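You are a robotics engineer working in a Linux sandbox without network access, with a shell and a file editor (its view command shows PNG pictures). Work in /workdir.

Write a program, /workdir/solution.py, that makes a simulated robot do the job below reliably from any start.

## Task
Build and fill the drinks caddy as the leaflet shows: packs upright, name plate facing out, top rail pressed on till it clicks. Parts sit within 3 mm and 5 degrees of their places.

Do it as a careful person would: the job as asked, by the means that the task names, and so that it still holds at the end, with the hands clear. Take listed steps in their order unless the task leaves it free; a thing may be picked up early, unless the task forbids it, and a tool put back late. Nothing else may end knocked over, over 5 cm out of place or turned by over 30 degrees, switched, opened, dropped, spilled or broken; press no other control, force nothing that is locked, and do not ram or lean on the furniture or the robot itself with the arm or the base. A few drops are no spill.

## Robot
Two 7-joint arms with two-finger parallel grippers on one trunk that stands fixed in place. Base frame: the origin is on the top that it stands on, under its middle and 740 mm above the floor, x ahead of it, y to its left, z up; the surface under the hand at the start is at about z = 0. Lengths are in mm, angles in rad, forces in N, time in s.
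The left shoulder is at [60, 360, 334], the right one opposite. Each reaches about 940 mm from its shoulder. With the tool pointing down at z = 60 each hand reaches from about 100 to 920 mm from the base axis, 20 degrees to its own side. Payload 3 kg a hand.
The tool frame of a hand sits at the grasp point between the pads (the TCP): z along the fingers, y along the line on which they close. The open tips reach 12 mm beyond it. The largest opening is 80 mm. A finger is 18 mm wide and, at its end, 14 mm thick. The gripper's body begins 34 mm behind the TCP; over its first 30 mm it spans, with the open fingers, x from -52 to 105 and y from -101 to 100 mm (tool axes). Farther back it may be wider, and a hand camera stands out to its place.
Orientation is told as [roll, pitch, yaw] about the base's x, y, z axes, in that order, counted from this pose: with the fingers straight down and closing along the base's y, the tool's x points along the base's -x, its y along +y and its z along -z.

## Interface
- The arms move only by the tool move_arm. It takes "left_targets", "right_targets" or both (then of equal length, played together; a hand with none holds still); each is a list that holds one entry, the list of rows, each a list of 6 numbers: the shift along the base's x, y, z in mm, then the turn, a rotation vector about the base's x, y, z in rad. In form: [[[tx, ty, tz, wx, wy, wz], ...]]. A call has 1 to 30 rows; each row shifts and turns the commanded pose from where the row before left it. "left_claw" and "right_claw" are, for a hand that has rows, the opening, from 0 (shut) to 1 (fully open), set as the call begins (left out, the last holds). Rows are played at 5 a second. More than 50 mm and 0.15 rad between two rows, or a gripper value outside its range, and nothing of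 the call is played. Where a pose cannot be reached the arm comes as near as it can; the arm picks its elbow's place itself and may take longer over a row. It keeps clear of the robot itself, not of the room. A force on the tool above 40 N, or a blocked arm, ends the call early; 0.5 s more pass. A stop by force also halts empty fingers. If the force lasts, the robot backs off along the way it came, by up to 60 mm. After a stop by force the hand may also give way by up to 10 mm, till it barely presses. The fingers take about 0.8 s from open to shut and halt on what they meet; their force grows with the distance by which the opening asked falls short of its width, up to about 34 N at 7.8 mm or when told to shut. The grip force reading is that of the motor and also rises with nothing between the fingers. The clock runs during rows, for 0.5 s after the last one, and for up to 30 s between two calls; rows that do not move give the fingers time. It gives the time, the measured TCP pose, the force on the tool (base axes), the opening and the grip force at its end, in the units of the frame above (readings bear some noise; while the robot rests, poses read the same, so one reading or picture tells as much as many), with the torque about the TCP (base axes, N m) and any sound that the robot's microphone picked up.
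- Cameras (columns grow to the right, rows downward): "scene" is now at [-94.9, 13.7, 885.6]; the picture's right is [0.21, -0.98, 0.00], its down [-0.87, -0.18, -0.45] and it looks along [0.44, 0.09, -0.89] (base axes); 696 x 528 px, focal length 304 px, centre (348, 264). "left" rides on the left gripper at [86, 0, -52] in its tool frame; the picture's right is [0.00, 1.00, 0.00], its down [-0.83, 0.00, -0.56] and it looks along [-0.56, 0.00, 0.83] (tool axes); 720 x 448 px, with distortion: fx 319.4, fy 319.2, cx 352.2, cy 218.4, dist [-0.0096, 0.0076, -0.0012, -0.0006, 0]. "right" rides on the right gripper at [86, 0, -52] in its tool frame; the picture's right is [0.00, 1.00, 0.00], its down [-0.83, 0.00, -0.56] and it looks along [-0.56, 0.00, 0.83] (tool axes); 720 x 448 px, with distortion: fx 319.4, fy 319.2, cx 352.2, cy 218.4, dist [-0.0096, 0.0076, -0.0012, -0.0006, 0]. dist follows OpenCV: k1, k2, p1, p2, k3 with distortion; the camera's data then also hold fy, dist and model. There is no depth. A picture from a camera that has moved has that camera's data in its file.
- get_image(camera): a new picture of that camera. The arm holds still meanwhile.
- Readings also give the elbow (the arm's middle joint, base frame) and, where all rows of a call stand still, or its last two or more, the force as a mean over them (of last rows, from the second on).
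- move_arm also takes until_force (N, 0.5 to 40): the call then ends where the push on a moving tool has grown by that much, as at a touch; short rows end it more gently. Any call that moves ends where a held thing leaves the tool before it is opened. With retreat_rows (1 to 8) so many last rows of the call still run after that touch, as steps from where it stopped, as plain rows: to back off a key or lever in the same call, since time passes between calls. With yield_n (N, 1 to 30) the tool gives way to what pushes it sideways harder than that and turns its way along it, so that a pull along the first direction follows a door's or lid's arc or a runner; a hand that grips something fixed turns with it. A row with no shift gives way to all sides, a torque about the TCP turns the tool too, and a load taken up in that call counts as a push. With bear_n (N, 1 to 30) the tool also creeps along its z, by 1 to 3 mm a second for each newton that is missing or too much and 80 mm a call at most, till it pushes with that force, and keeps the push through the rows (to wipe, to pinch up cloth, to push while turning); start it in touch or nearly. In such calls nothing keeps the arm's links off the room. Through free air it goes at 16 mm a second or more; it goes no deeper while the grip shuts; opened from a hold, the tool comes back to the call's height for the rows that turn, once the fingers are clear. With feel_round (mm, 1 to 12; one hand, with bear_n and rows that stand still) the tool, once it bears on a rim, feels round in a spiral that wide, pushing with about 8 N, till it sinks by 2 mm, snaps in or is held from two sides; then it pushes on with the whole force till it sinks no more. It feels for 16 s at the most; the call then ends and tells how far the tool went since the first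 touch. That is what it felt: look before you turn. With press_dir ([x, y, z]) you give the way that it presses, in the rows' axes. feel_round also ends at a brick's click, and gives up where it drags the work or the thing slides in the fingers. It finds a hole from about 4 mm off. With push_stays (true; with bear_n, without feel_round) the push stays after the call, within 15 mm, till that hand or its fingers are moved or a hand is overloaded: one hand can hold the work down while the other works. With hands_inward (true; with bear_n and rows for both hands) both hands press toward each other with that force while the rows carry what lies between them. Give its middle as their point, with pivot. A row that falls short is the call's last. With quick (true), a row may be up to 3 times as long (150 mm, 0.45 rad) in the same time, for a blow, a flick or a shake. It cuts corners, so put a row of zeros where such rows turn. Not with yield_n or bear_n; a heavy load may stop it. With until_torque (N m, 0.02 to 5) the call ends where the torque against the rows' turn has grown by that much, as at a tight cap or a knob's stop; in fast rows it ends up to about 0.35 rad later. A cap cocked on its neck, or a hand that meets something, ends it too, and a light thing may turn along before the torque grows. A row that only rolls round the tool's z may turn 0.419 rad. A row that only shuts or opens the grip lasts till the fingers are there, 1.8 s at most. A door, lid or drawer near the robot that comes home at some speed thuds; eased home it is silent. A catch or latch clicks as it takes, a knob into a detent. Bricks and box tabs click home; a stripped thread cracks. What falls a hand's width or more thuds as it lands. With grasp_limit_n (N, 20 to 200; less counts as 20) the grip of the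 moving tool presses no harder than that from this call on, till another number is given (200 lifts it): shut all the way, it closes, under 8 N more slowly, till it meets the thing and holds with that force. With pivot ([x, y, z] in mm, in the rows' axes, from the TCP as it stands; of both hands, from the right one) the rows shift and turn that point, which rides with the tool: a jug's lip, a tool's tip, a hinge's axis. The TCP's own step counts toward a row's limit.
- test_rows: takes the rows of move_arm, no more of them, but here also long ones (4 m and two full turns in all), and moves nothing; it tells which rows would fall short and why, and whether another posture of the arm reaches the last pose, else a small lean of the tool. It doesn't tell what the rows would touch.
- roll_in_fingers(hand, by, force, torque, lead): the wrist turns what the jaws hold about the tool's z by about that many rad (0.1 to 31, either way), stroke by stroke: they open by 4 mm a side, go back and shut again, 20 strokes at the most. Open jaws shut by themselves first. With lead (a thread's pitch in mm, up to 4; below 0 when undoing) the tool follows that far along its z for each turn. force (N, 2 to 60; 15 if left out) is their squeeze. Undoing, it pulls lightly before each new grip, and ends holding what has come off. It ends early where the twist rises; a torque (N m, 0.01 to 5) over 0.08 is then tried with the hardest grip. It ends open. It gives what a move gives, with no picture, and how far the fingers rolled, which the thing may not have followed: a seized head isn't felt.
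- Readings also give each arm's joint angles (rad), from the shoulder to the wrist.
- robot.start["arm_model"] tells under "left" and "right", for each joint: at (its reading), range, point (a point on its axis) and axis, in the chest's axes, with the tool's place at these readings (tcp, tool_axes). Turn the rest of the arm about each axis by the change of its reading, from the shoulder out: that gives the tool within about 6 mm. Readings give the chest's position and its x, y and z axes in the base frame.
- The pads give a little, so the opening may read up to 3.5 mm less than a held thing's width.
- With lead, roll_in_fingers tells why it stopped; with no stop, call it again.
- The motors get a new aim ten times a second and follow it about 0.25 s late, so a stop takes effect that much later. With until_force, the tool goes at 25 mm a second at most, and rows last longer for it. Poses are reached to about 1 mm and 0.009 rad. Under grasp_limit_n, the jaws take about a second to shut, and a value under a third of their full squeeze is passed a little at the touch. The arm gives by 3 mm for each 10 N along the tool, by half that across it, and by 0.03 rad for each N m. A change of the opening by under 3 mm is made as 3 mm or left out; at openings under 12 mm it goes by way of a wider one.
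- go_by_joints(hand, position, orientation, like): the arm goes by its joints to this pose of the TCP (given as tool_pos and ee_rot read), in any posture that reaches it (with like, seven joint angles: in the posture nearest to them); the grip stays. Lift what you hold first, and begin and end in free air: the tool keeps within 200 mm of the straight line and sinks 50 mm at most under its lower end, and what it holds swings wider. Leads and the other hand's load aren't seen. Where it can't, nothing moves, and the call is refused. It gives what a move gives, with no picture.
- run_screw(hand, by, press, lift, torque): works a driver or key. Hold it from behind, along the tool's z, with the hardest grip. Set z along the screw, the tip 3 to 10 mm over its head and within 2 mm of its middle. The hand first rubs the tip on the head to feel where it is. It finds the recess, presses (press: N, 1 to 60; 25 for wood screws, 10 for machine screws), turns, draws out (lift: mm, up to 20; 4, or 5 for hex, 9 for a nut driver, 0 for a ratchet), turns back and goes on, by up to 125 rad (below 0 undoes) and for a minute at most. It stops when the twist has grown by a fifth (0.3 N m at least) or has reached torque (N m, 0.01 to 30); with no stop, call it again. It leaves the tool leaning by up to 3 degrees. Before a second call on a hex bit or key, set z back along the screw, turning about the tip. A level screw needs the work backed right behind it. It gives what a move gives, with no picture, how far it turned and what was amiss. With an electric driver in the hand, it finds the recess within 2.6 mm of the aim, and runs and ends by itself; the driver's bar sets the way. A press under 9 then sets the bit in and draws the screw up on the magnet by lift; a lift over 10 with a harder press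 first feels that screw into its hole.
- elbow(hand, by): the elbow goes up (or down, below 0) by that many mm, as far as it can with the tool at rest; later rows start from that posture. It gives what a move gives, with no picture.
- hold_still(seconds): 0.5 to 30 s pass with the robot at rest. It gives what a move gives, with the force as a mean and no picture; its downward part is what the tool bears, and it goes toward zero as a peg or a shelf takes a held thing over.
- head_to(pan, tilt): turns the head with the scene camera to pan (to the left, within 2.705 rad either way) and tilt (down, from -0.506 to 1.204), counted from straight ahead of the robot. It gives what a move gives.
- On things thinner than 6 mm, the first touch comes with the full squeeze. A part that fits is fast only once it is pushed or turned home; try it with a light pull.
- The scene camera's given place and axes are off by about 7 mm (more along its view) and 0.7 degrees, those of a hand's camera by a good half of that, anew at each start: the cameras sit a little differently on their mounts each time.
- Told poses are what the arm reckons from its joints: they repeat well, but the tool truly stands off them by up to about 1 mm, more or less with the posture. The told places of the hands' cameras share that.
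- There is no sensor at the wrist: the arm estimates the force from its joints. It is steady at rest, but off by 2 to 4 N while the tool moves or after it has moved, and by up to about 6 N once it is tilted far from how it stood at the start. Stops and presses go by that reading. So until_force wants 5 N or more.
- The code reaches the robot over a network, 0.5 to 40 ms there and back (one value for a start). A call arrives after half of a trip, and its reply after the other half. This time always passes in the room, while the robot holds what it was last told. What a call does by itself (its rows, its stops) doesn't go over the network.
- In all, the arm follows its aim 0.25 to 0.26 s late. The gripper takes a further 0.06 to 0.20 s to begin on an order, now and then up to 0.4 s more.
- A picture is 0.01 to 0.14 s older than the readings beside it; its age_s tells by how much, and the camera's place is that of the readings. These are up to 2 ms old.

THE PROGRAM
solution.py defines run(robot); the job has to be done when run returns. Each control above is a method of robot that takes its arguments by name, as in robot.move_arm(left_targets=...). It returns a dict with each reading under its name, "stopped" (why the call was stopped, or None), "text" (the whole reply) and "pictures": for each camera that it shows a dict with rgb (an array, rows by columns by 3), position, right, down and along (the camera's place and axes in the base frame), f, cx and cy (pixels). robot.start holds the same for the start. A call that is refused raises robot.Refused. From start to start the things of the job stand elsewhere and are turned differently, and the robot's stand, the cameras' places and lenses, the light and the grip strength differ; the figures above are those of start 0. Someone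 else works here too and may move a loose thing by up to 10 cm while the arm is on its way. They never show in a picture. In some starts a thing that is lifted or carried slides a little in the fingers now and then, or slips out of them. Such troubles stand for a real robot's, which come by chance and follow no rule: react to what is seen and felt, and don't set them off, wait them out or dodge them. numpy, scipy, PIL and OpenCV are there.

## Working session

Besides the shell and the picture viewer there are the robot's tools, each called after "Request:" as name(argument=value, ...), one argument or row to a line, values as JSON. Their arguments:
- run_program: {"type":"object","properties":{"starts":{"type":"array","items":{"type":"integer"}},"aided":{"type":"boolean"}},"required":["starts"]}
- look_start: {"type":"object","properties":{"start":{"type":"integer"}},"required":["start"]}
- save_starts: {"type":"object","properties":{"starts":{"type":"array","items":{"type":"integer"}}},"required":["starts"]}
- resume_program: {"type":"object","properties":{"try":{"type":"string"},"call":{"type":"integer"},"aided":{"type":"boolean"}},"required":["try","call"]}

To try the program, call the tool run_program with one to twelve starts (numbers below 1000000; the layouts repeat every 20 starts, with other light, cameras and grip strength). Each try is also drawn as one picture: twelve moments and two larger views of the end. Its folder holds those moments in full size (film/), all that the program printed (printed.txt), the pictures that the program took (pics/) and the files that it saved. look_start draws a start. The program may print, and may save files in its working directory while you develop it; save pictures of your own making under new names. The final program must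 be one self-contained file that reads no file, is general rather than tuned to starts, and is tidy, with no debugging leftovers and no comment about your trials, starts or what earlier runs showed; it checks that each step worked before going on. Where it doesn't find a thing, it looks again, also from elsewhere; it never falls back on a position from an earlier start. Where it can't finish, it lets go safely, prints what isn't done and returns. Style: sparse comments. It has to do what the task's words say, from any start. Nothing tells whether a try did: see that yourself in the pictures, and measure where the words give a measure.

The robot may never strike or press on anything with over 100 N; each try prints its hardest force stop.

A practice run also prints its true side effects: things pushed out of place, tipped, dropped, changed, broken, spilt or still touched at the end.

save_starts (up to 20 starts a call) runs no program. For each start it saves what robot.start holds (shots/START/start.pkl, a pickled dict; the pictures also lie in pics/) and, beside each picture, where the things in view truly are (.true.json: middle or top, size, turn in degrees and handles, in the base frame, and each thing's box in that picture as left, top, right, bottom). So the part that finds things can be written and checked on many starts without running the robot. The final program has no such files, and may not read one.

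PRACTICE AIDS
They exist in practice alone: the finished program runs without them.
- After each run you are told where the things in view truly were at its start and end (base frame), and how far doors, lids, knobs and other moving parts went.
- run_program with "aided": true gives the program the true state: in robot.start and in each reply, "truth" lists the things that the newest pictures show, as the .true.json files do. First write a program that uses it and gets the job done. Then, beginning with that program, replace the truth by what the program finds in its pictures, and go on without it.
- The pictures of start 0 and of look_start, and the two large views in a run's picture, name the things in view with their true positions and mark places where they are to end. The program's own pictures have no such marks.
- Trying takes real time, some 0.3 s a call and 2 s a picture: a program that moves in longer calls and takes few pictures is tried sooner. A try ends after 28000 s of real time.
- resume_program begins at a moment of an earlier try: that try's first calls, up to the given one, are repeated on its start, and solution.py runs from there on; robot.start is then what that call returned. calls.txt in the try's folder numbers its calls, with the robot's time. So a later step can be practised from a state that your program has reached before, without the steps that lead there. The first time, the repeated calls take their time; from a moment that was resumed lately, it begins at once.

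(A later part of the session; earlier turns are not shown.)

Request:
run_program(
  starts=[0],
)

```text
start 0: the program ran to its end; ended at 93 s after 87 calls; force stops 0; side effects: none; picture: runs/004_start0/film.png
truly, at the start (base frame, mm): caddy base middle [294.0, 171.0, 9.0], turned -90.0 degrees; long side middle [228.0, 467.0, 37.0], turned -87.0 degrees; long side middle [293.0, 470.0, 37.0], turned -87.0 degrees; thick middle wall middle [363.0, 474.0, 44.0], turned -87.0 degrees; dark divider middle [226.0, -55.0, 33.0], turned 0.0 degrees; dark divider middle [226.0, -195.0, 33.0], turned 0.0 degrees; dark divider middle [272.0, -55.0, 33.0], turned 0.0 degrees; dark divider middle [272.0, -195.0, 33.0], turned 0.0 degrees; dark divider middle [318.0, -55.0, 33.0], turned 0.0 degrees; name plate middle [318.0, -195.0, 27.0], turned -90.0 degrees; orange drink pack middle [377.0, -160.0, 51.0], turned -152.0 degrees; cocoa drink pack middle [447.0, 41.0, 41.0], turned -169.0 degrees; lemon drink pack middle [529.0, -315.0, 23.0], turned 56.0 degrees; mint drink pack middle [364.0, -71.0, 51.0], turned -89.0 degrees; berry drink pack middle [402.0, -327.0, 23.0], turned 105.0 degrees; coffee drink pack middle [463.0, -125.0, 51.0], turned 5.0 degrees
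truly, at the end (base frame, mm): caddy base middle [294.0, 171.0, 9.0], turned -90.0 degrees; long side middle [228.0, 467.0, 37.0], turned -87.0 degrees; long side middle [293.0, 470.0, 37.0], turned -87.0 degrees; thick middle wall middle [363.0, 474.0, 44.0], turned -87.0 degrees; dark divider middle [226.0, -55.0, 33.0], turned 0.0 degrees; dark divider middle [226.0, -195.0, 33.0], turned 0.0 degrees; dark divider middle [272.0, -55.0, 33.0], turned 0.0 degrees; dark divider middle [272.0, -195.0, 33.0], turned 0.0 degrees; dark divider middle [318.0, -55.0, 33.0], turned 0.0 degrees; name plate middle [318.0, -195.0, 27.0], turned -90.0 degrees; orange drink pack middle [377.0, -160.0, 51.0], turned -152.0 degrees; cocoa drink pack middle [447.0, 41.0, 41.0], turned -169.0 degrees; lemon drink pack middle [529.0, -315.0, 23.0], turned 56.0 degrees; mint drink pack middle [364.0, -71.0, 51.0], turned -89.0 degrees; berry drink pack middle [402.0, -327.0, 23.0], turned 105.0 degrees; coffee drink pack middle [463.0, -125.0, 51.0], turned 5.0 degrees
5, 1.108, 0.258] t 77.6
left [380. 230. 330.] [1.57079633 0.         0.        ] err [ 0.8 -0.7 -1.2] [-0.002 -0.     0.001] None [-0.2, 0.5, 0.4] [-0.199, -0.735, 0.532, 2.663, 0.38, 1.168, 1.63] t 80.7
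left [380. 230. 330.] [-1.57079633  0.          0.        ] err [ 1.  -0.8 -0.8] [ 0.005  0.003 -0.007] None [0.5, 0.2, 0.2] [0.478, -0.634, -0.082, 2.674, -0.058, 1.105, -1.14] t 86.2
left [380. 230. 330.] [-1.57079633  0.          0.        ] err [ 0.2 -0.5 -0.2] [ 0.    -0.005  0.002] None [0.6, -1.4, 1.4] [0.475, -0.644, -0.082, 2.681, -0.056, 1.098, -1.133] t 87.5
left [380. 230. 330.] [-1.57079633  0.          0.        ] err [-0.1  0.7 -0.2] [-0.003  0.005  0.002] None [0.5, -0.2, 1.6] [0.475, -0.641, -0.087, 2.677, -0.052, 1.107, -1.14] t 88.2
left [380. 230. 330.] [-3.14159265  0.          0.        ] err [ 0.  -0.5 -0.3] [-0.006 -0.002  0.002] None [-0.5, -0.1, 0.7] [0.81, -0.691, -0.391, 2.674, -0.267, 1.131, -2.522] t 91.4
time_s: 92.8
left_tool_pos: [379.8, 229.6, 330.1]
left_ee_rot: [0.006, 0.002, -3.136]
left_force: [0.0, -0.5, 1.0]
left_torque: [-0.13, 0.02, 0.15]
left_width: 0.0
left_finger_force: 26.1
left_joint angles: [0.808, -0.693, -0.389, 2.674, -0.267, 1.133, -2.519]
left_elbow: [-16.0, 485.1, 626.0]
right_tool_pos: [379.8, -49.6, 259.9]
right_ee_rot: [-0.007, -0.901, 1.581]
right_force: [-0.7, 0.5, 0.0]
right_torque: [-0.24, -0.1, 0.11]
right_width: 80.1
right_finger_force: 0.0
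right_joint angles: [0.59, -0.291, 0.035, 2.71, 1.471, 0.703, -2.155]
right_elbow: [48.9, -363.9, 660.1]
chest position: [0.0, -0.1, 334.1]
chest axes: [[1.0, 0.0, 0.0], [0.0, 1.0, 0.0], [0.0, 0.0, 1.0]]
head pan, tilt: [0.201, 0.501] dict_keys(['stopped', 'text', 'time_s', 'left_tool_pos', 'left_ee_rot', 'left_force', 'left_torque', 'left_width', 'left_finger_force', 'left_joint angles', 'left_elbow', 'right_tool_pos', 'right_ee_rot', 'right_force', 'right_torque', 'right_width', 'right_finger_force', 'right_joint angles', 'right_elbow', 'chest position', 'chest axes', 'head pan, tilt', 'pictures'])
{'stopped': None, 'text': "left hand would fall short: row 1 (row 1: the arm would meet the robot's body; short by 211.0 mm and 0.0 rad; another posture of the arm reaches the last pose)", 'left hand would fall short': "row 1 (row 1: the arm would meet the robot's body; short by 211.0 mm and 0.0 rad; another posture of the arm reaches the last pose)", 'pictures': {}}
{'stopped': None, 'text': 'every row is in reach', 'every row is in reach': '', 'pictures': {}}
```

```bash
cd /workdir; head -56 runs/004_start0/printed.txt | cut -c1-220; ls runs/004_start0/pics/*.png | xargs -n1 basename | tr '\n' ' '
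```

```text
left [450. 300. 300.] [0. 0. 0.] err [-0.3  0.3 -0.4] [-0.002 -0.005  0.002] None [0.1, -0.2, 0.9] [0.122, -0.435, 0.03, 2.606, 0.016, 0.965, 0.143] t 1.4
left [400. 480. 260.] [0.   0.55 0.  ] err [ 0.3 -0.9  0.8] [-0.003  0.007 -0.003] None [0.2, -1.3, 1.3] [-0.059, -0.14, -0.199, 2.382, -0.159, 1.44, -0.188] t 2.9
left [400. 480. 200.] [0. 0. 0.] err [ 0.   0.1 -0.2] [ 0.004 -0.002  0.   ] None [0.7, -1.6, 1.3] [-0.094, -0.354, -0.271, 2.822, -0.155, 0.665, -0.227] t 4.5
left [430. 480. 150.] [0. 0. 0.] err [ 0.  -0.6 -0.3] [0.004 0.    0.   ] None [0.3, -0.5, 1.6] [-0.042, -0.113, -0.283, 2.761, -0.073, 0.489, -0.258] t 5.5
left [400. 480. 200.] [-1.57079633  0.          0.        ] err [0.6 0.3 0.5] [-0.003  0.005 -0.003] None [0.3, -1.0, 1.4] [0.096, -0.374, -0.48, 2.81, -0.267, 0.691, -1.721] t 8.6
left [400. 520. 150.] [-1.57079633  0.          0.        ] err [-0.1  0.2  0.4] [0.002 0.001 0.005] None [0.8, 0.0, -0.7] [0.11, -0.173, -0.592, 2.798, -0.208, 0.496, -1.857] t 9.5
left [380. 480. 220.] [-3.14159265  0.          0.        ] err [ 0.2 -0.9  0.7] [ 0.002 -0.002 -0.002] None [-0.2, 0.1, -0.2] [0.278, -0.578, -0.703, 2.838, -0.503, 0.829, -3.129] t 12.6
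left [380. 480. 150.] [-3.14159265  0.          0.        ] err [ 0.3 -0.4 -0.6] [0.    0.    0.002] None [1.5, -1.0, 1.0] [0.36, -0.325, -0.834, 2.887, -0.485, 0.529, -3.159] t 13.6
left [440. 480. 130.] [-3.14159265 -0.4         0.        ] err [-0.1  0.   0.1] [-0.006 -0.     0.006] None [-0.2, -0.2, 1.8] [0.581, 0.192, -0.84, 2.457, 0.054, 0.944, -3.454] t 14.9
left [400. 480. 200.] [-3.14159265  0.3         0.        ] err [0.  0.  0.6] [ 0.009 -0.002  0.001] None [1.3, -1.4, 0.1] [0.243, -0.534, -0.826, 2.969, -0.709, 0.361, -3.058] t 16.6
left [400. 480. 200.] [0. 0. 0.] err [-0.4  0.4  0.2] [ 0.    -0.005  0.004] None [-0.9, -2.0, 0.8] [-0.182, -0.349, -0.178, 2.826, -0.096, 0.658, -0.269] t 22.6
left [400. 420. 200.] [1.57079633 0.         0.        ] err [0.2 1.2 0.3] [-0.001  0.003  0.003] None [-0.4, -0.6, 0.3] [-0.354, -0.4, 0.201, 2.862, 0.124, 0.679, 1.307] t 25.7
left [400. 400. 150.] [1.57079633 0.         0.        ] err [-0.5 -1.1 -0.4] [ 0.002 -0.002 -0.011] None [0.9, 0.1, 2.5] [-0.332, -0.246, 0.251, 2.908, 0.131, 0.475, 1.356] t 26.6
left [420. 420. 250.] [0. 0. 0.] err [ 0.7 -0.3 -0.1] [ 0.    -0.002  0.003] None [1.1, -0.2, 0.8] [-0.098, -0.449, -0.07, 2.758, -0.04, 0.831, -0.131] t 29.8
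left [420. 420. 250.] [0. 0. 0.] err [-0.8  0.5  0.2] [-0.002  0.003  0.   ] None [0.0, -0.5, 0.3] [-0.098, -0.449, -0.072, 2.756, -0.04, 0.838, -0.136] t 30.6
left [420. 420. 250.] [0. 0. 0.] err [ 0.6 -0.2  0.2] [-0.002  0.003  0.   ] None [-0.4, -0.4, 0.3] [-0.098, -0.445, -0.07, 2.754, -0.04, 0.838, -0.133] t 31.3
left [420. 420. 250.] [0. 0. 0.] err [ 0.1  0.6 -0.1] [ 0.009 -0.003  0.   ] None [-0.1, -0.5, 1.1] [-0.101, -0.45, -0.065, 2.759, -0.051, 0.827, -0.126] t 32.0
left [420. 420. 250.] [0. 0. 0.] err [ 0.4 -0.2 -0.1] [-0.002  0.003  0.   ] None [-0.3, 0.2, -1.0] [-0.098, -0.445, -0.072, 2.754, -0.04, 0.836, -0.133] t 32.7
left [420. 420. 250.] [0. 0. 0.] err [-0.7 -0.4  0. ] [-0.002  0.003  0.   ] None [-0.7, -0.7, -0.6] [-0.098, -0.449, -0.07, 2.758, -0.04, 0.836, -0.133] t 33.4
left [420.  420.3 250. ] [0. 0. 0.] err [ 0.   0.4 -0.2] [ 0.    -0.005  0.002] None [0.4, -0.7, -0.6] [-0.099, -0.45, -0.072, 2.761, -0.042, 0.826, -0.134] t 34.1
left [420.  420.6 250. ] [0. 0. 0.] err [ 0.   0.  -0.1] [ 0.    -0.005  0.   ] None [0.4, -0.7, -0.6] [-0.099, -0.45, -0.072, 2.761, -0.042, 0.826, -0.134] t 34.8
left [420.  420.9 250. ] [0. 0. 0.] err [ 0.1 -0.2 -0.2] [-0.002  0.004  0.   ] None [0.4, -0.3, -0.3] [-0.098, -0.445, -0.072, 2.754, -0.042, 0.836, -0.134] t 35.5
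left [420.  421.2 250. ] [0. 0. 0.] err [ 0.1 -0.7  0.9] [-0.002  0.004  0.   ] None [0.5, 0.2, -0.5] [-0.098, -0.449, -0.072, 2.752, -0.042, 0.84, -0.134] t 36.2
left [420.  420.9 250. ] [0. 0. 0.] err [ 0.   0.6 -0.3] [ 0.009 -0.004  0.   ] None [1.8, -0.2, -1.0] [-0.103, -0.45, -0.066, 2.761, -0.052, 0.827, -0.127] t 36.9
left [420.  420.6 250. ] [0. 0. 0.] err [ 0.4  0.1 -0.2] [-0.002  0.003  0.   ] None [1.4, -0.1, 0.3] [-0.098, -0.445, -0.072, 2.754, -0.042, 0.836, -0.134] t 37.6
left [420. 420. 250.] [0.003 0.    0.   ] err [-0.6 -0.5 -0.3] [-0.     0.003 -0.003] None [1.3, -0.8, 0.9] [-0.098, -0.45, -0.07, 2.758, -0.04, 0.836, -0.133] t 38.4
left [420. 420. 250.] [0.006 0.    0.   ] err [0.4 0.3 0.8] [ 0.002 -0.005  0.003] None [0.9, 0.0, 1.8] [-0.099, -0.452, -0.07, 2.759, -0.042, 0.829, -0.126] t 39.1
left [420. 420. 250.] [0.009 0.    0.   ] err [-0.5 -0.1 -0.4] [-0.     0.004  0.   ] None [1.2, -1.0, 0.3] [-0.099, -0.449, -0.07, 2.758, -0.04, 0.836, -0.126] t 39.8
left [420. 420. 250.] [0.006 0.    0.   ] err [0.5 0.1 0. ] [-0.007 -0.005  0.003] None [0.7, -0.5, 0.8] [-0.098, -0.45, -0.075, 2.759, -0.035, 0.827, -0.133] t 40.5
left [420. 420. 250.] [0.003 0.    0.   ] err [-0.2  0.1  0. ] [ 0.004 -0.002 -0.003] None [0.6, 1.0, 0.8] [-0.099, -0.45, -0.068, 2.759, -0.045, 0.831, -0.131] t 41.2
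left [480. 420. 250.] [0. 0. 0.] err [ 0.3 -0.1 -0.7] [ 0.002  0.009 -0.   ] None [0.5, -0.7, 1.5] [-0.08, -0.25, -0.061, 2.576, -0.024, 0.824, -0.122] t 42.1
right [350. -50. 250.] [0. 0. 0.] err [-0.8  0.2  0. ] [ 0.    -0.002  0.   ] None [1.2, -1.6, -0.3] [0.476, -0.271, 0.347, 2.581, 0.122, 0.819, 0.728] t 43.8
right [294. 150. 150.] [-0.8  0.   0. ] err [ 0.4 -0.3 -0.1] [ 0.002  0.005 -0.003] None [0.5, -0.8, -0.3] [0.766, 0.328, 0.372, 2.178, -0.182, 0.667, 2.066] t 45.7
right [294. 150. 150.] [0. 0. 0.] err [ 0.  -0.7 -0.4] [ 0.002 -0.007  0.003] None [-1.6, -0.6, -0.2] [0.654, 0.342, 0.485, 2.18, -0.264, 0.668, 1.319] t 47.6
right [294. 150. 150.] [0.8 0.  0. ] err [-0.1 -0.1  0. ] [0.001 0.005 0.003] None [-0.8, -0.3, 0.4] [0.527, 0.374, 0.614, 2.169, -0.33, 0.691, 0.564] t 49.5
right [294. 150. 150.] [1.57 0.   0.  ] err [-0.1  0.1  0.4] [ 0.002 -0.006 -0.003] None [0.4, 0.7, -0.2] [0.387, 0.417, 0.759, 2.166, -0.449, 0.71, -0.119] t 51.3
right [294. 150. 150.] [2.4 0.  0. ] err [ 0.2  0.5 -0.6] [ 0.    -0.003  0.   ] None [-0.6, -0.9, 1.3] [0.258, 0.487, 0.894, 2.152, -0.565, 0.752, -0.876] t 53.3
right [294. 150. 150.] [3.14 0.   0.  ] err [ 0.  -0.5  0.2] [-0.    -0.004  0.001] None [0.0, 0.6, 1.9] [0.15, 0.562, 1.014, 2.143, -0.682, 0.803, -1.543] t 55.0
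right [294. 150. 150.] [4. 0. 0.] err [0. 0. 0.] [-0.002 -0.002  0.002] None [-0.5, -0.3, 1.1] [0.044, 0.688, 1.143, 2.122, -0.84, 0.892, -2.309] t 57.0
right [294. 150. 100.] [3.14 0.   0.  ] err [-0.6  0.2  0.4] [-0.005  0.001 -0.007] None [-0.1, -0.7, 0.6] [0.241, 0.656, 0.897, 2.124, -0.785, 0.742, -1.471] t 58.9
right [294. 171. 200.] [3.14 0.5  0.  ] err [ 0.5 -0.2  0.9] [0.004 0.004 0.   ] None [-0.3, -0.4, 0.4] [0.435, 0.347, 0.848, 2.147, -1.03, 0.878, -1.173] t 60.3
right [294. 100. 100.] [1.57 0.   0.  ] err [ 0.6  0.7 -0.6] [-0.002 -0.003  0.006] None [0.1, -0.3, 0.7] [0.347, 0.433, 0.707, 2.313, -0.546, 0.559, -0.091] t 64.0
right [294. 100. 160.] [1.57 0.5  0.  ] err [-0.1 -0.8 -0.1] [ 0.006  0.004 -0.005] None [0.1, -0.5, -1.0] [0.527, 0.499, 0.696, 1.944, -0.475, 1.34, -0.094] t 65.3
right [ 330. -120.  220.] [3.14 0.   0.  ] err [0.2 0.6 0.7] [ 0.011 -0.005  0.003] None [-1.3, -1.6, -0.3] [0.471, -0.412, 0.279, 2.805, 0.173, 0.731, -2.543] t 69.1
right [ 330. -195.  150.] [ 3.14 -0.3   0.  ] err [ 0.4 -0.4 -0.4] [-0.007  0.     0.   ] None [-0.2, 0.7, -1.0] [0.405, -0.195, 0.096, 2.8, 0.211, 0.819, -2.812] t 70.4
right [350. -50. 260.] [1.57 0.   0.  ] err [-0.4 -0.3  0.6] [ 0.002 -0.002 -0.004] None [-0.8, -1.6, -1.5] [0.271, -0.319, 0.55, 2.566, 0.218, 0.86, -0.911] t 73.9
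right [380. -50. 260.] [ 1.57 -0.9   0.  ] err [-0.2  0.5 -0.2] [ 0.002 -0.006  0.007] None [-1.0, 0.3, 0.1] [0.59, -0.29, 0.035, 2.71, 1.475, 0.703, -2.159] t 75.8
left [380. 230. 330.] [0. 0. 0.] err [-1.1  0.7  1. ] [-0.002 -0.007  0.001] None [1.4, -0.2, 0.8] [0.148, -0.665, 0.22, 2.683, 0.15, 1.108, 0.258] t 77.6
left [380. 230. 330.] [1.57079633 0.         0.        ] err [ 0.8 -0.7 -1.2] [-0.002 -0.     0.001] None [-0.2, 0.5, 0.4] [-0.199, -0.735, 0.532, 2.663, 0.38, 1.168, 1.63] t 80.7
left [380. 230. 330.] [-1.57079633  0.          0.        ] err [ 1.  -0.8 -0.8] [ 0.005  0.003 -0.007] None [0.5, 0.2, 0.2] [0.478, -0.634, -0.082, 2.674, -0.058, 1.105, -1.14] t 86.2
left [380. 230. 330.] [-1.57079633  0.          0.        ] err [ 0.2 -0.5 -0.2] [ 0.    -0.005  0.002] None [0.6, -1.4, 1.4] [0.475, -0.644, -0.082, 2.681, -0.056, 1.098, -1.133] t 87.5
left [380. 230. 330.] [-1.57079633  0.          0.        ] err [-0.1  0.7 -0.2] [-0.003  0.005  0.002] None [0.5, -0.2, 1.6] [0.475, -0.641, -0.087, 2.677, -0.052, 1.107, -1.14] t 88.2
left [380. 230. 330.] [-3.14159265  0.          0.        ] err [ 0.  -0.5 -0.3] [-0.006 -0.002  0.002] None [-0.5, -0.1, 0.7] [0.81, -0.691, -0.391, 2.674, -0.267, 1.131, -2.522] t 91.4
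time_s: 92.8
left_tool_pos: [379.8, 229.6, 330.1]
left_ee_rot: [0.006, 0.002, -3.136]
000_left.png 000_right.png 000_scene.png 003_left.png 005_left.png 008_left.png 010_left.png 012_left.png 015_left.png 017_left.png 019_left.png 021_left.png 025_left.png 027_left.png 052_right.png 054_right.png 056_right.png 059_right.png 061_right.png 063_right.png 066_right.png 068_right.png 070_right.png 073_right.png 075_right.png 078_right.png 080_right.png 085_right.png 087_right.png 090_right.png 093_right.png 094_left.png 097_right.png 099_scene.png 
```

```bash
cd /workdir; python3 dev/mont.py runs/004_start0 3 5 8 12 -o v/a.png -s 1.3 -g 0.8; python3 dev/mont.py runs/004_start0 15 17 19 27 -o v/b.png -s 1.3 -g 0.8;  python3 dev/mont.py runs/004_start0 85 87 90 93 97 99 -o v/c.png -s 1.2 -g 0.8
```

```text
(no output)
```

View /workdir/v/a.png

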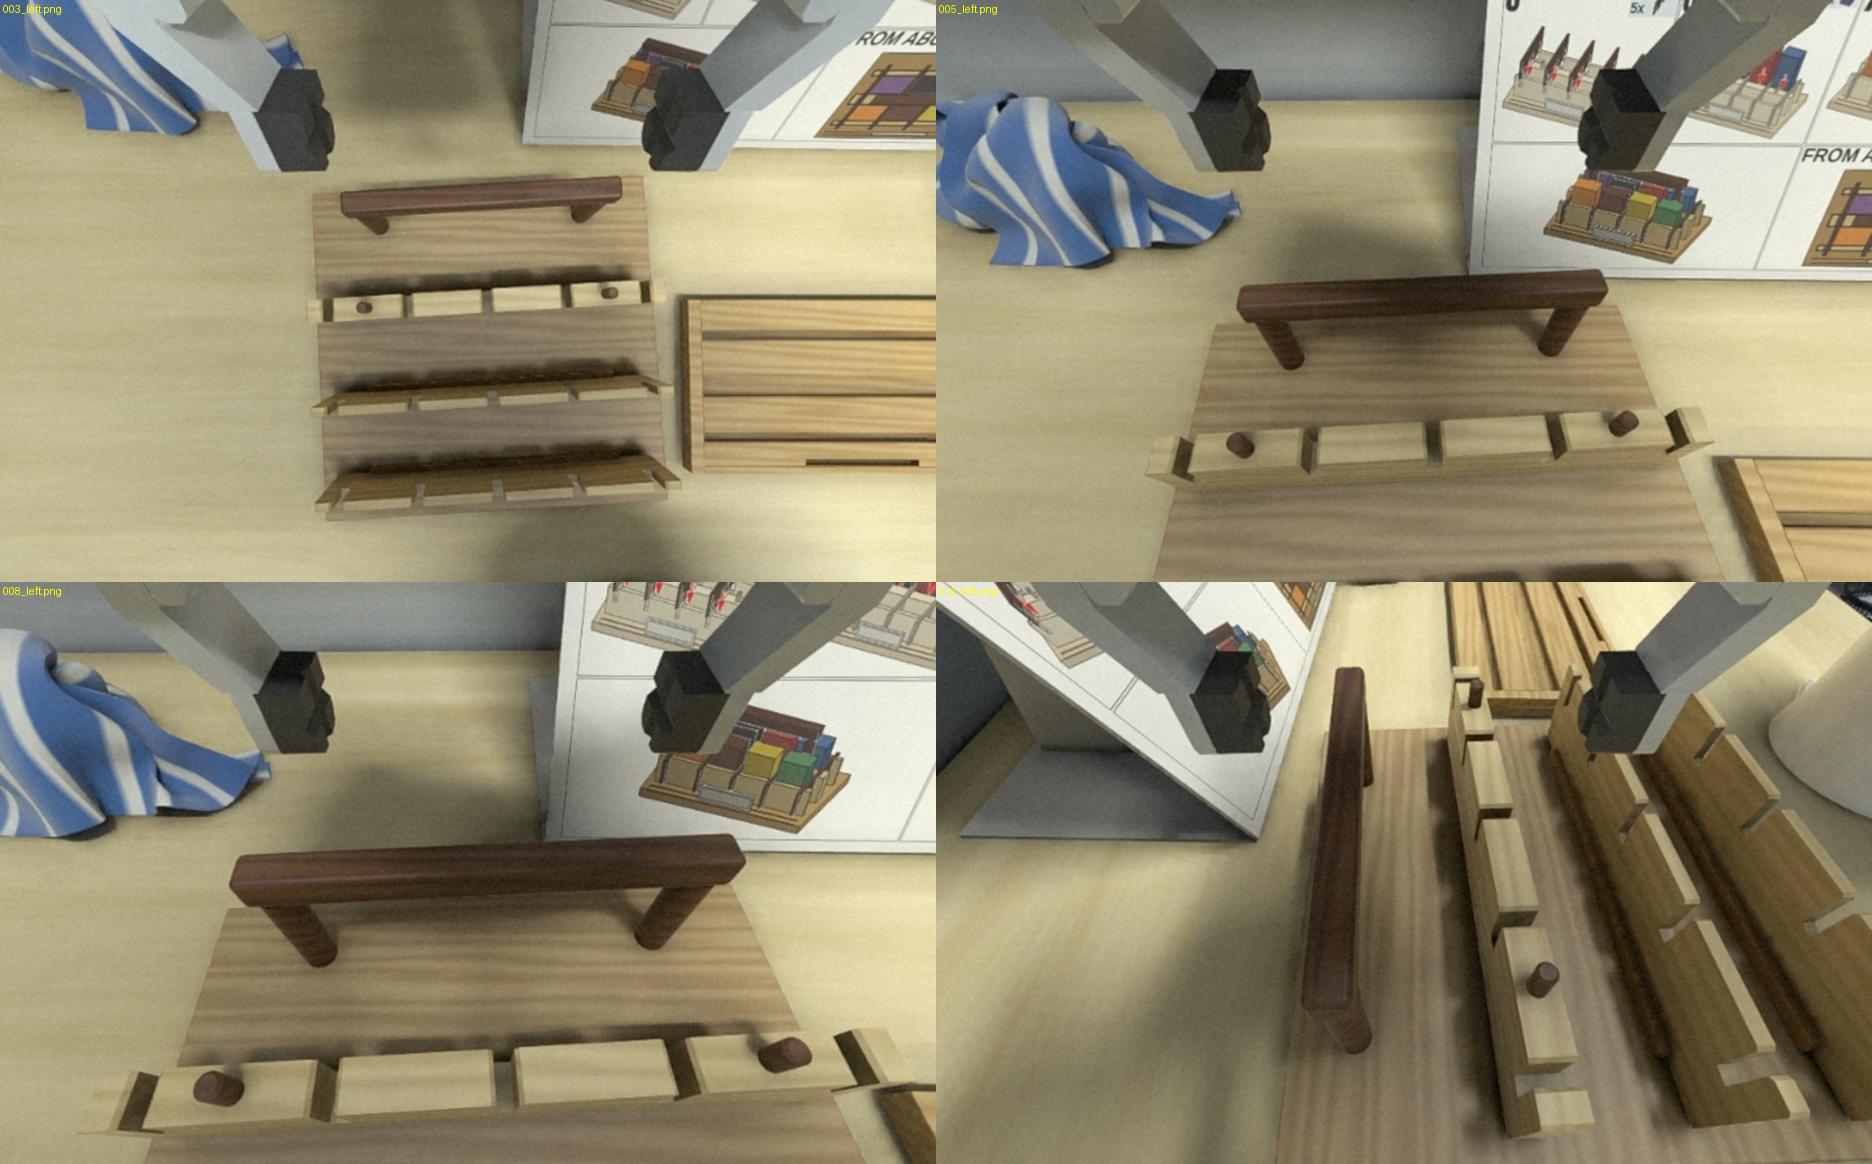

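View /workdir/v/b.png

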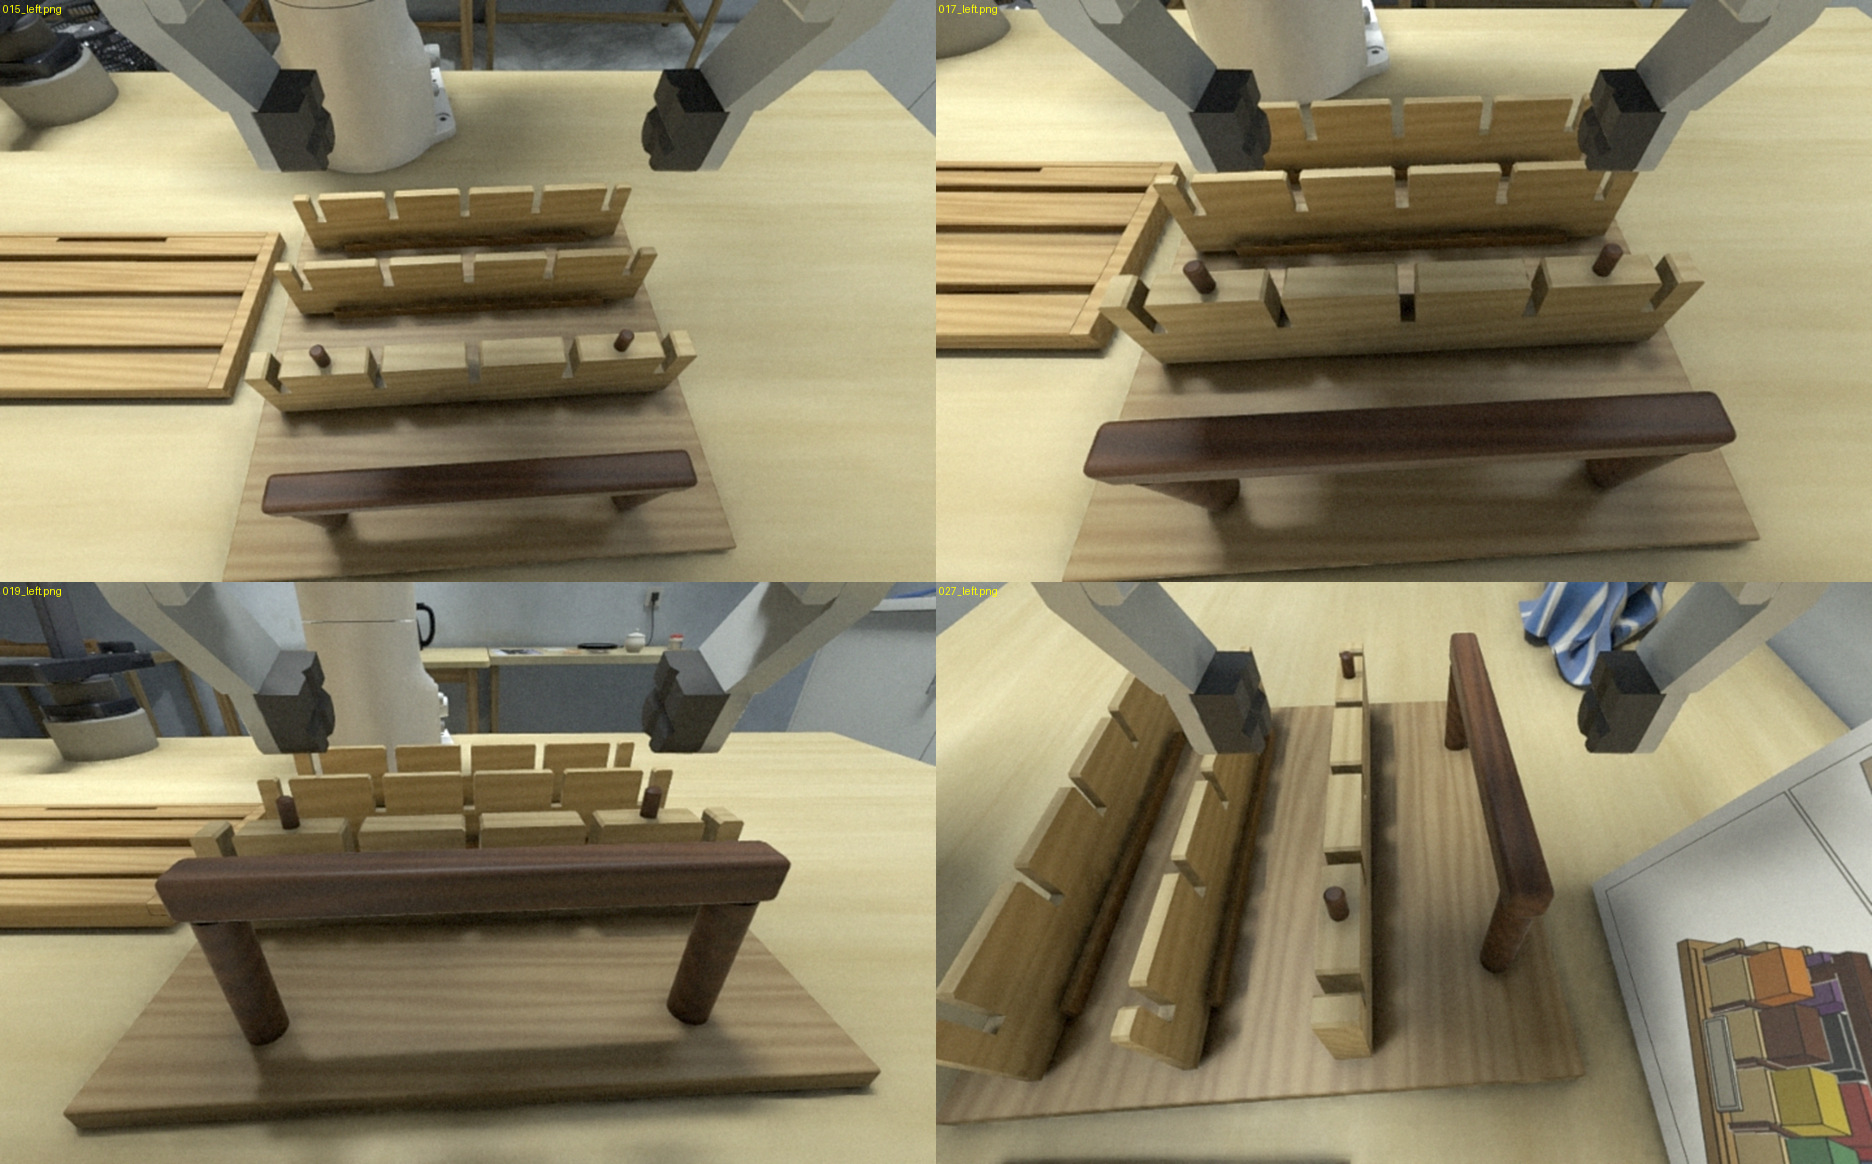

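View /workdir/v/c.png

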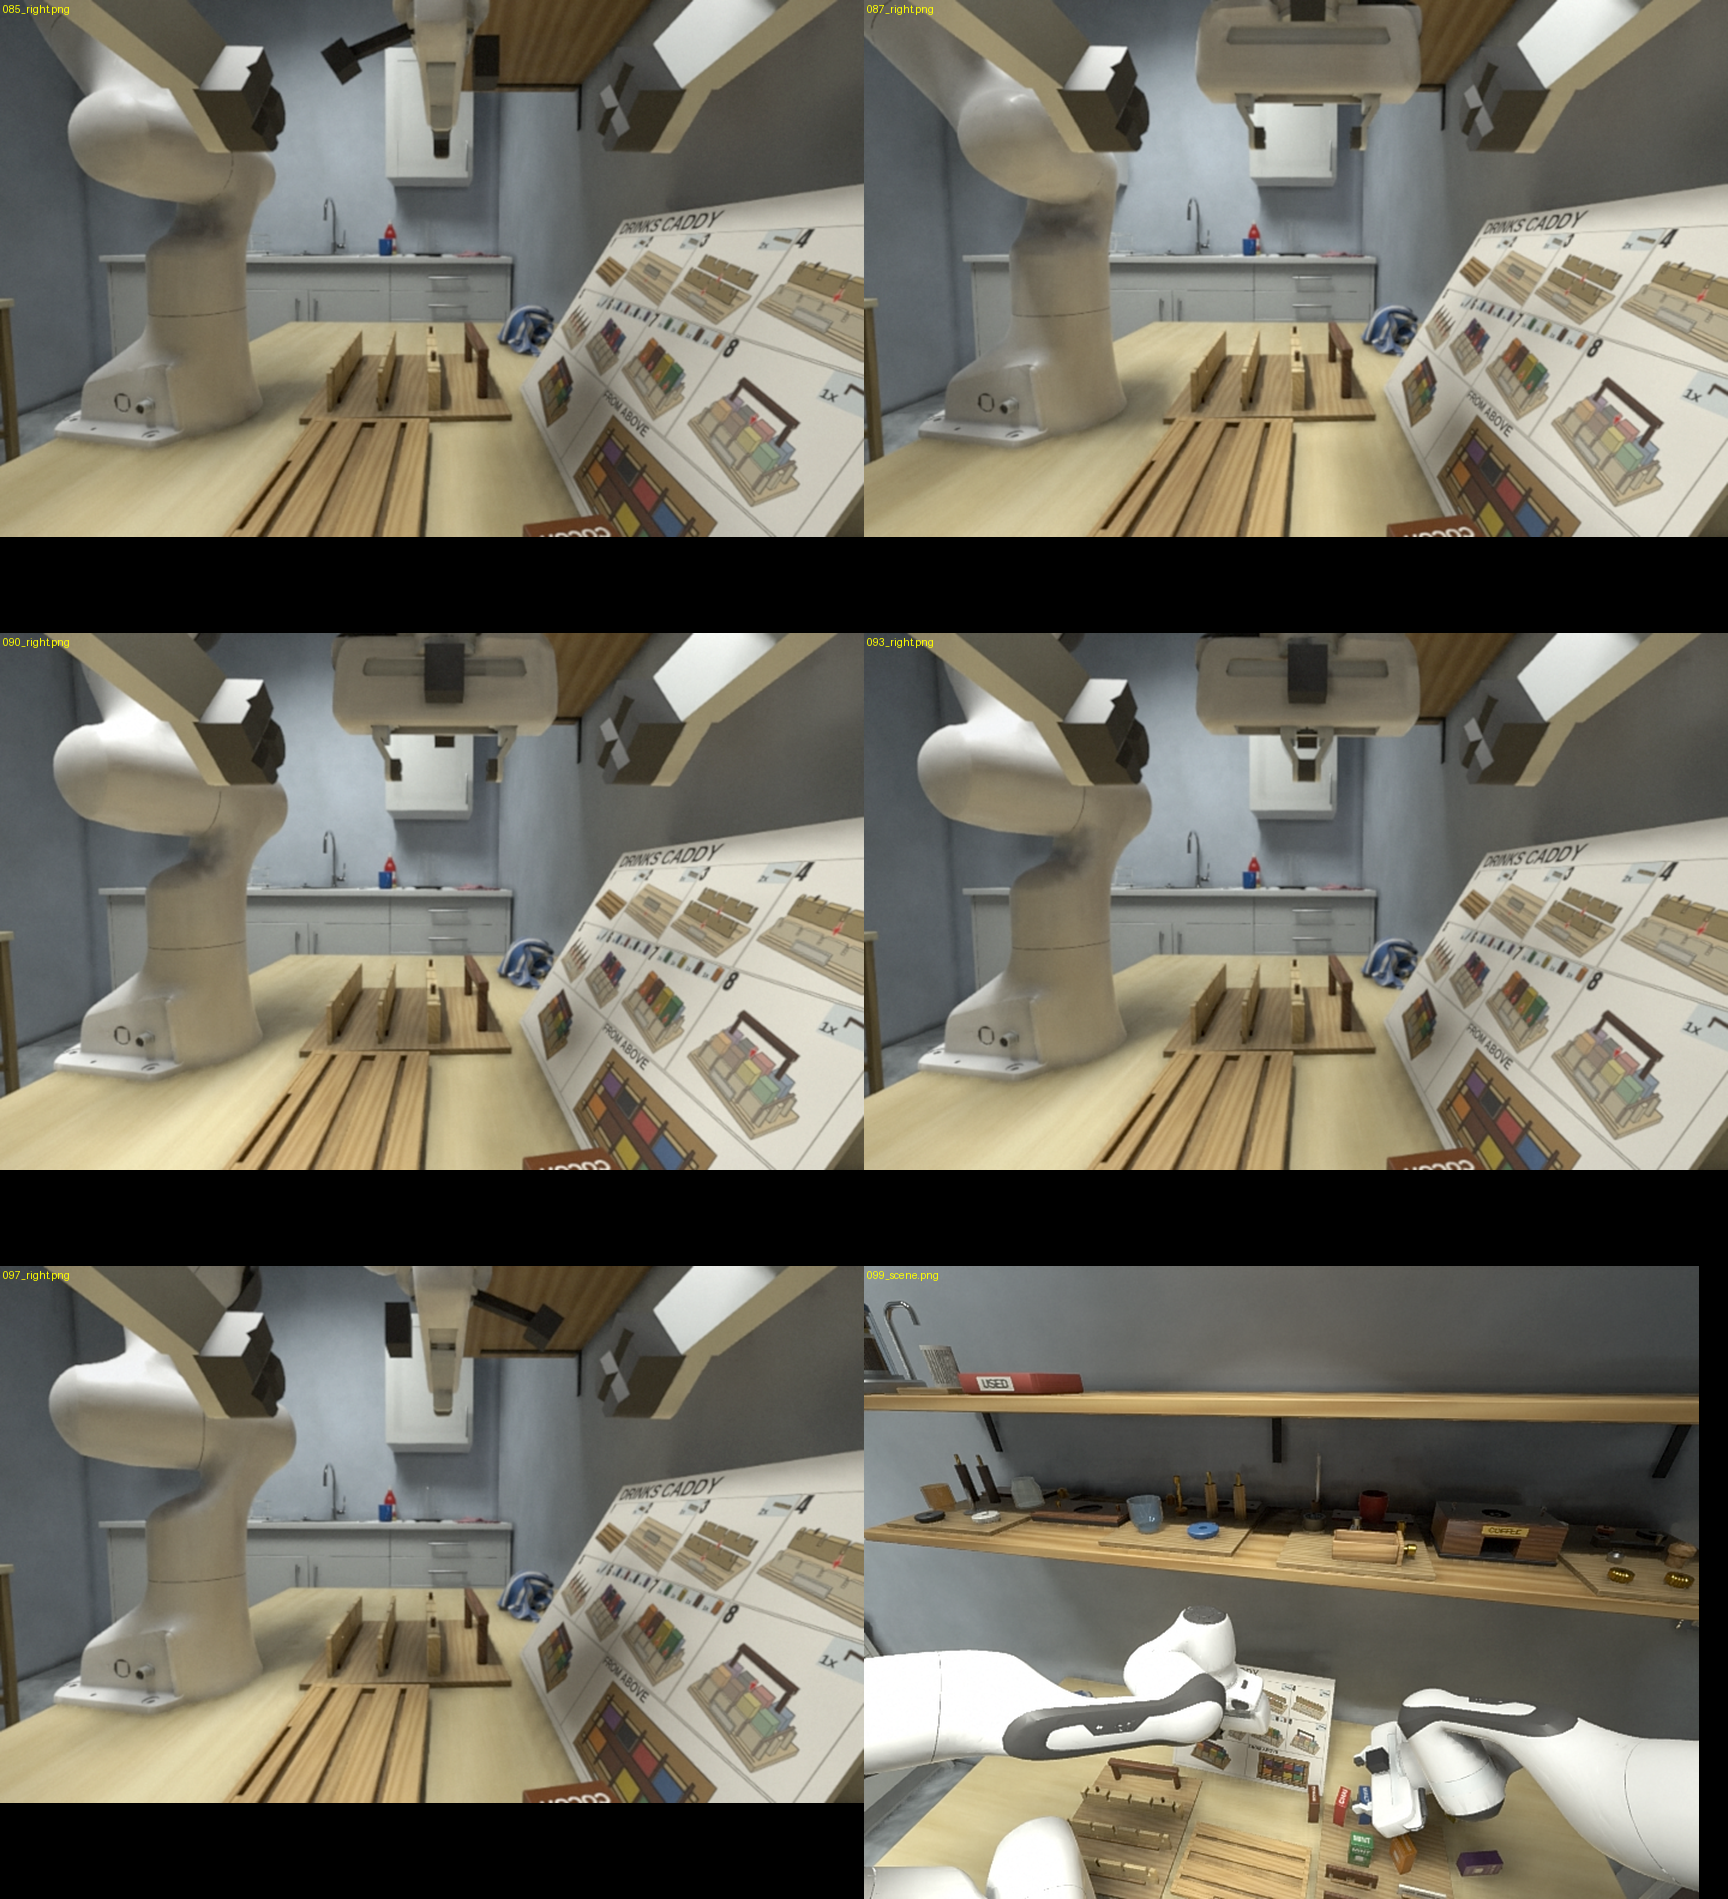

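```bash
cd /workdir; cat > dev/vis0.py <<'EOF'
import numpy as np, cv2, json, glob
from scipy.spatial.transform import Rotation as Rot
from PIL import Image
def load(f):
    d=json.load(open(f.replace('.png','.json'))); d['rgb']=np.array(Image.open(f).convert('RGB')); d['hand']=f.split('_')[-1][:-4]; d['file']=f
    return d
class V:
    def __init__(s,d):
        s.d=d; s.rgb=d['rgb']; s.hand=d['hand']
        s.Rt=Rot.from_matrix(np.array([d['right'],d['down'],d['along']]).T).as_matrix(); s.pt=np.array(d['position'],float)
        s.f=np.array([d['f'],d.get('fy',d['f'])]); s.c=np.array([d['cx'],d['cy']]); s.k=np.array(d.get('dist',[0]*5))
        s.L=np.log(s.rgb.astype(np.float32)+12); s.cal(np.zeros(6))
    def cal(s,dl):
        s.R=s.Rt@Rot.from_rotvec(dl[3:6]).as_matrix(); s.p=s.pt+s.Rt@dl[:3]
    def proj(s,X,fs=1.0):
        c=(X-s.p)@s.R; z=np.maximum(c[...,2],1); x=c[...,0]/z; y=c[...,1]/z; r=np.minimum(x*x+y*y,3); k=s.k
        g=1+k[0]*r+k[1]*r*r
        return np.stack([x*g+2*k[2]*x*y+k[3]*(r+2*x*x),y*g+k[2]*(r+2*y*y)+2*k[3]*x*y],-1)*s.f*fs+s.c
    def ortho(s,o,ex,ey,nx,ny,res):
        i,j=np.meshgrid(np.arange(nx),np.arange(ny))
        X=np.array(o)+i[...,None]*res*np.array(ex)+j[...,None]*res*np.array(ey)
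        uv=s.proj(X).astype(np.float32)
        return cv2.remap(s.rgb,uv[...,0],uv[...,1],cv2.INTER_CUBIC)
EOF
python3 dev/mont.py runs/004_start0 52 56 61 63 68 70 73 75 78 80 -o v/a.png -s 0.9 -g 0.8; cat > /tmp/o.py <<'EOF'
import sys; sys.path.insert(0,'dev')
from vis0 import *
v=V(load('runs/004_start0/pics/070_right.png'))
im=v.ortho([294+90,171+160,18],[0,-1,0],[-1,0,0],1600,900,0.2)
Image.fromarray(im).save('v/b.png')
EOF
python3 /tmp/o.py
```

```text
(no output)
```

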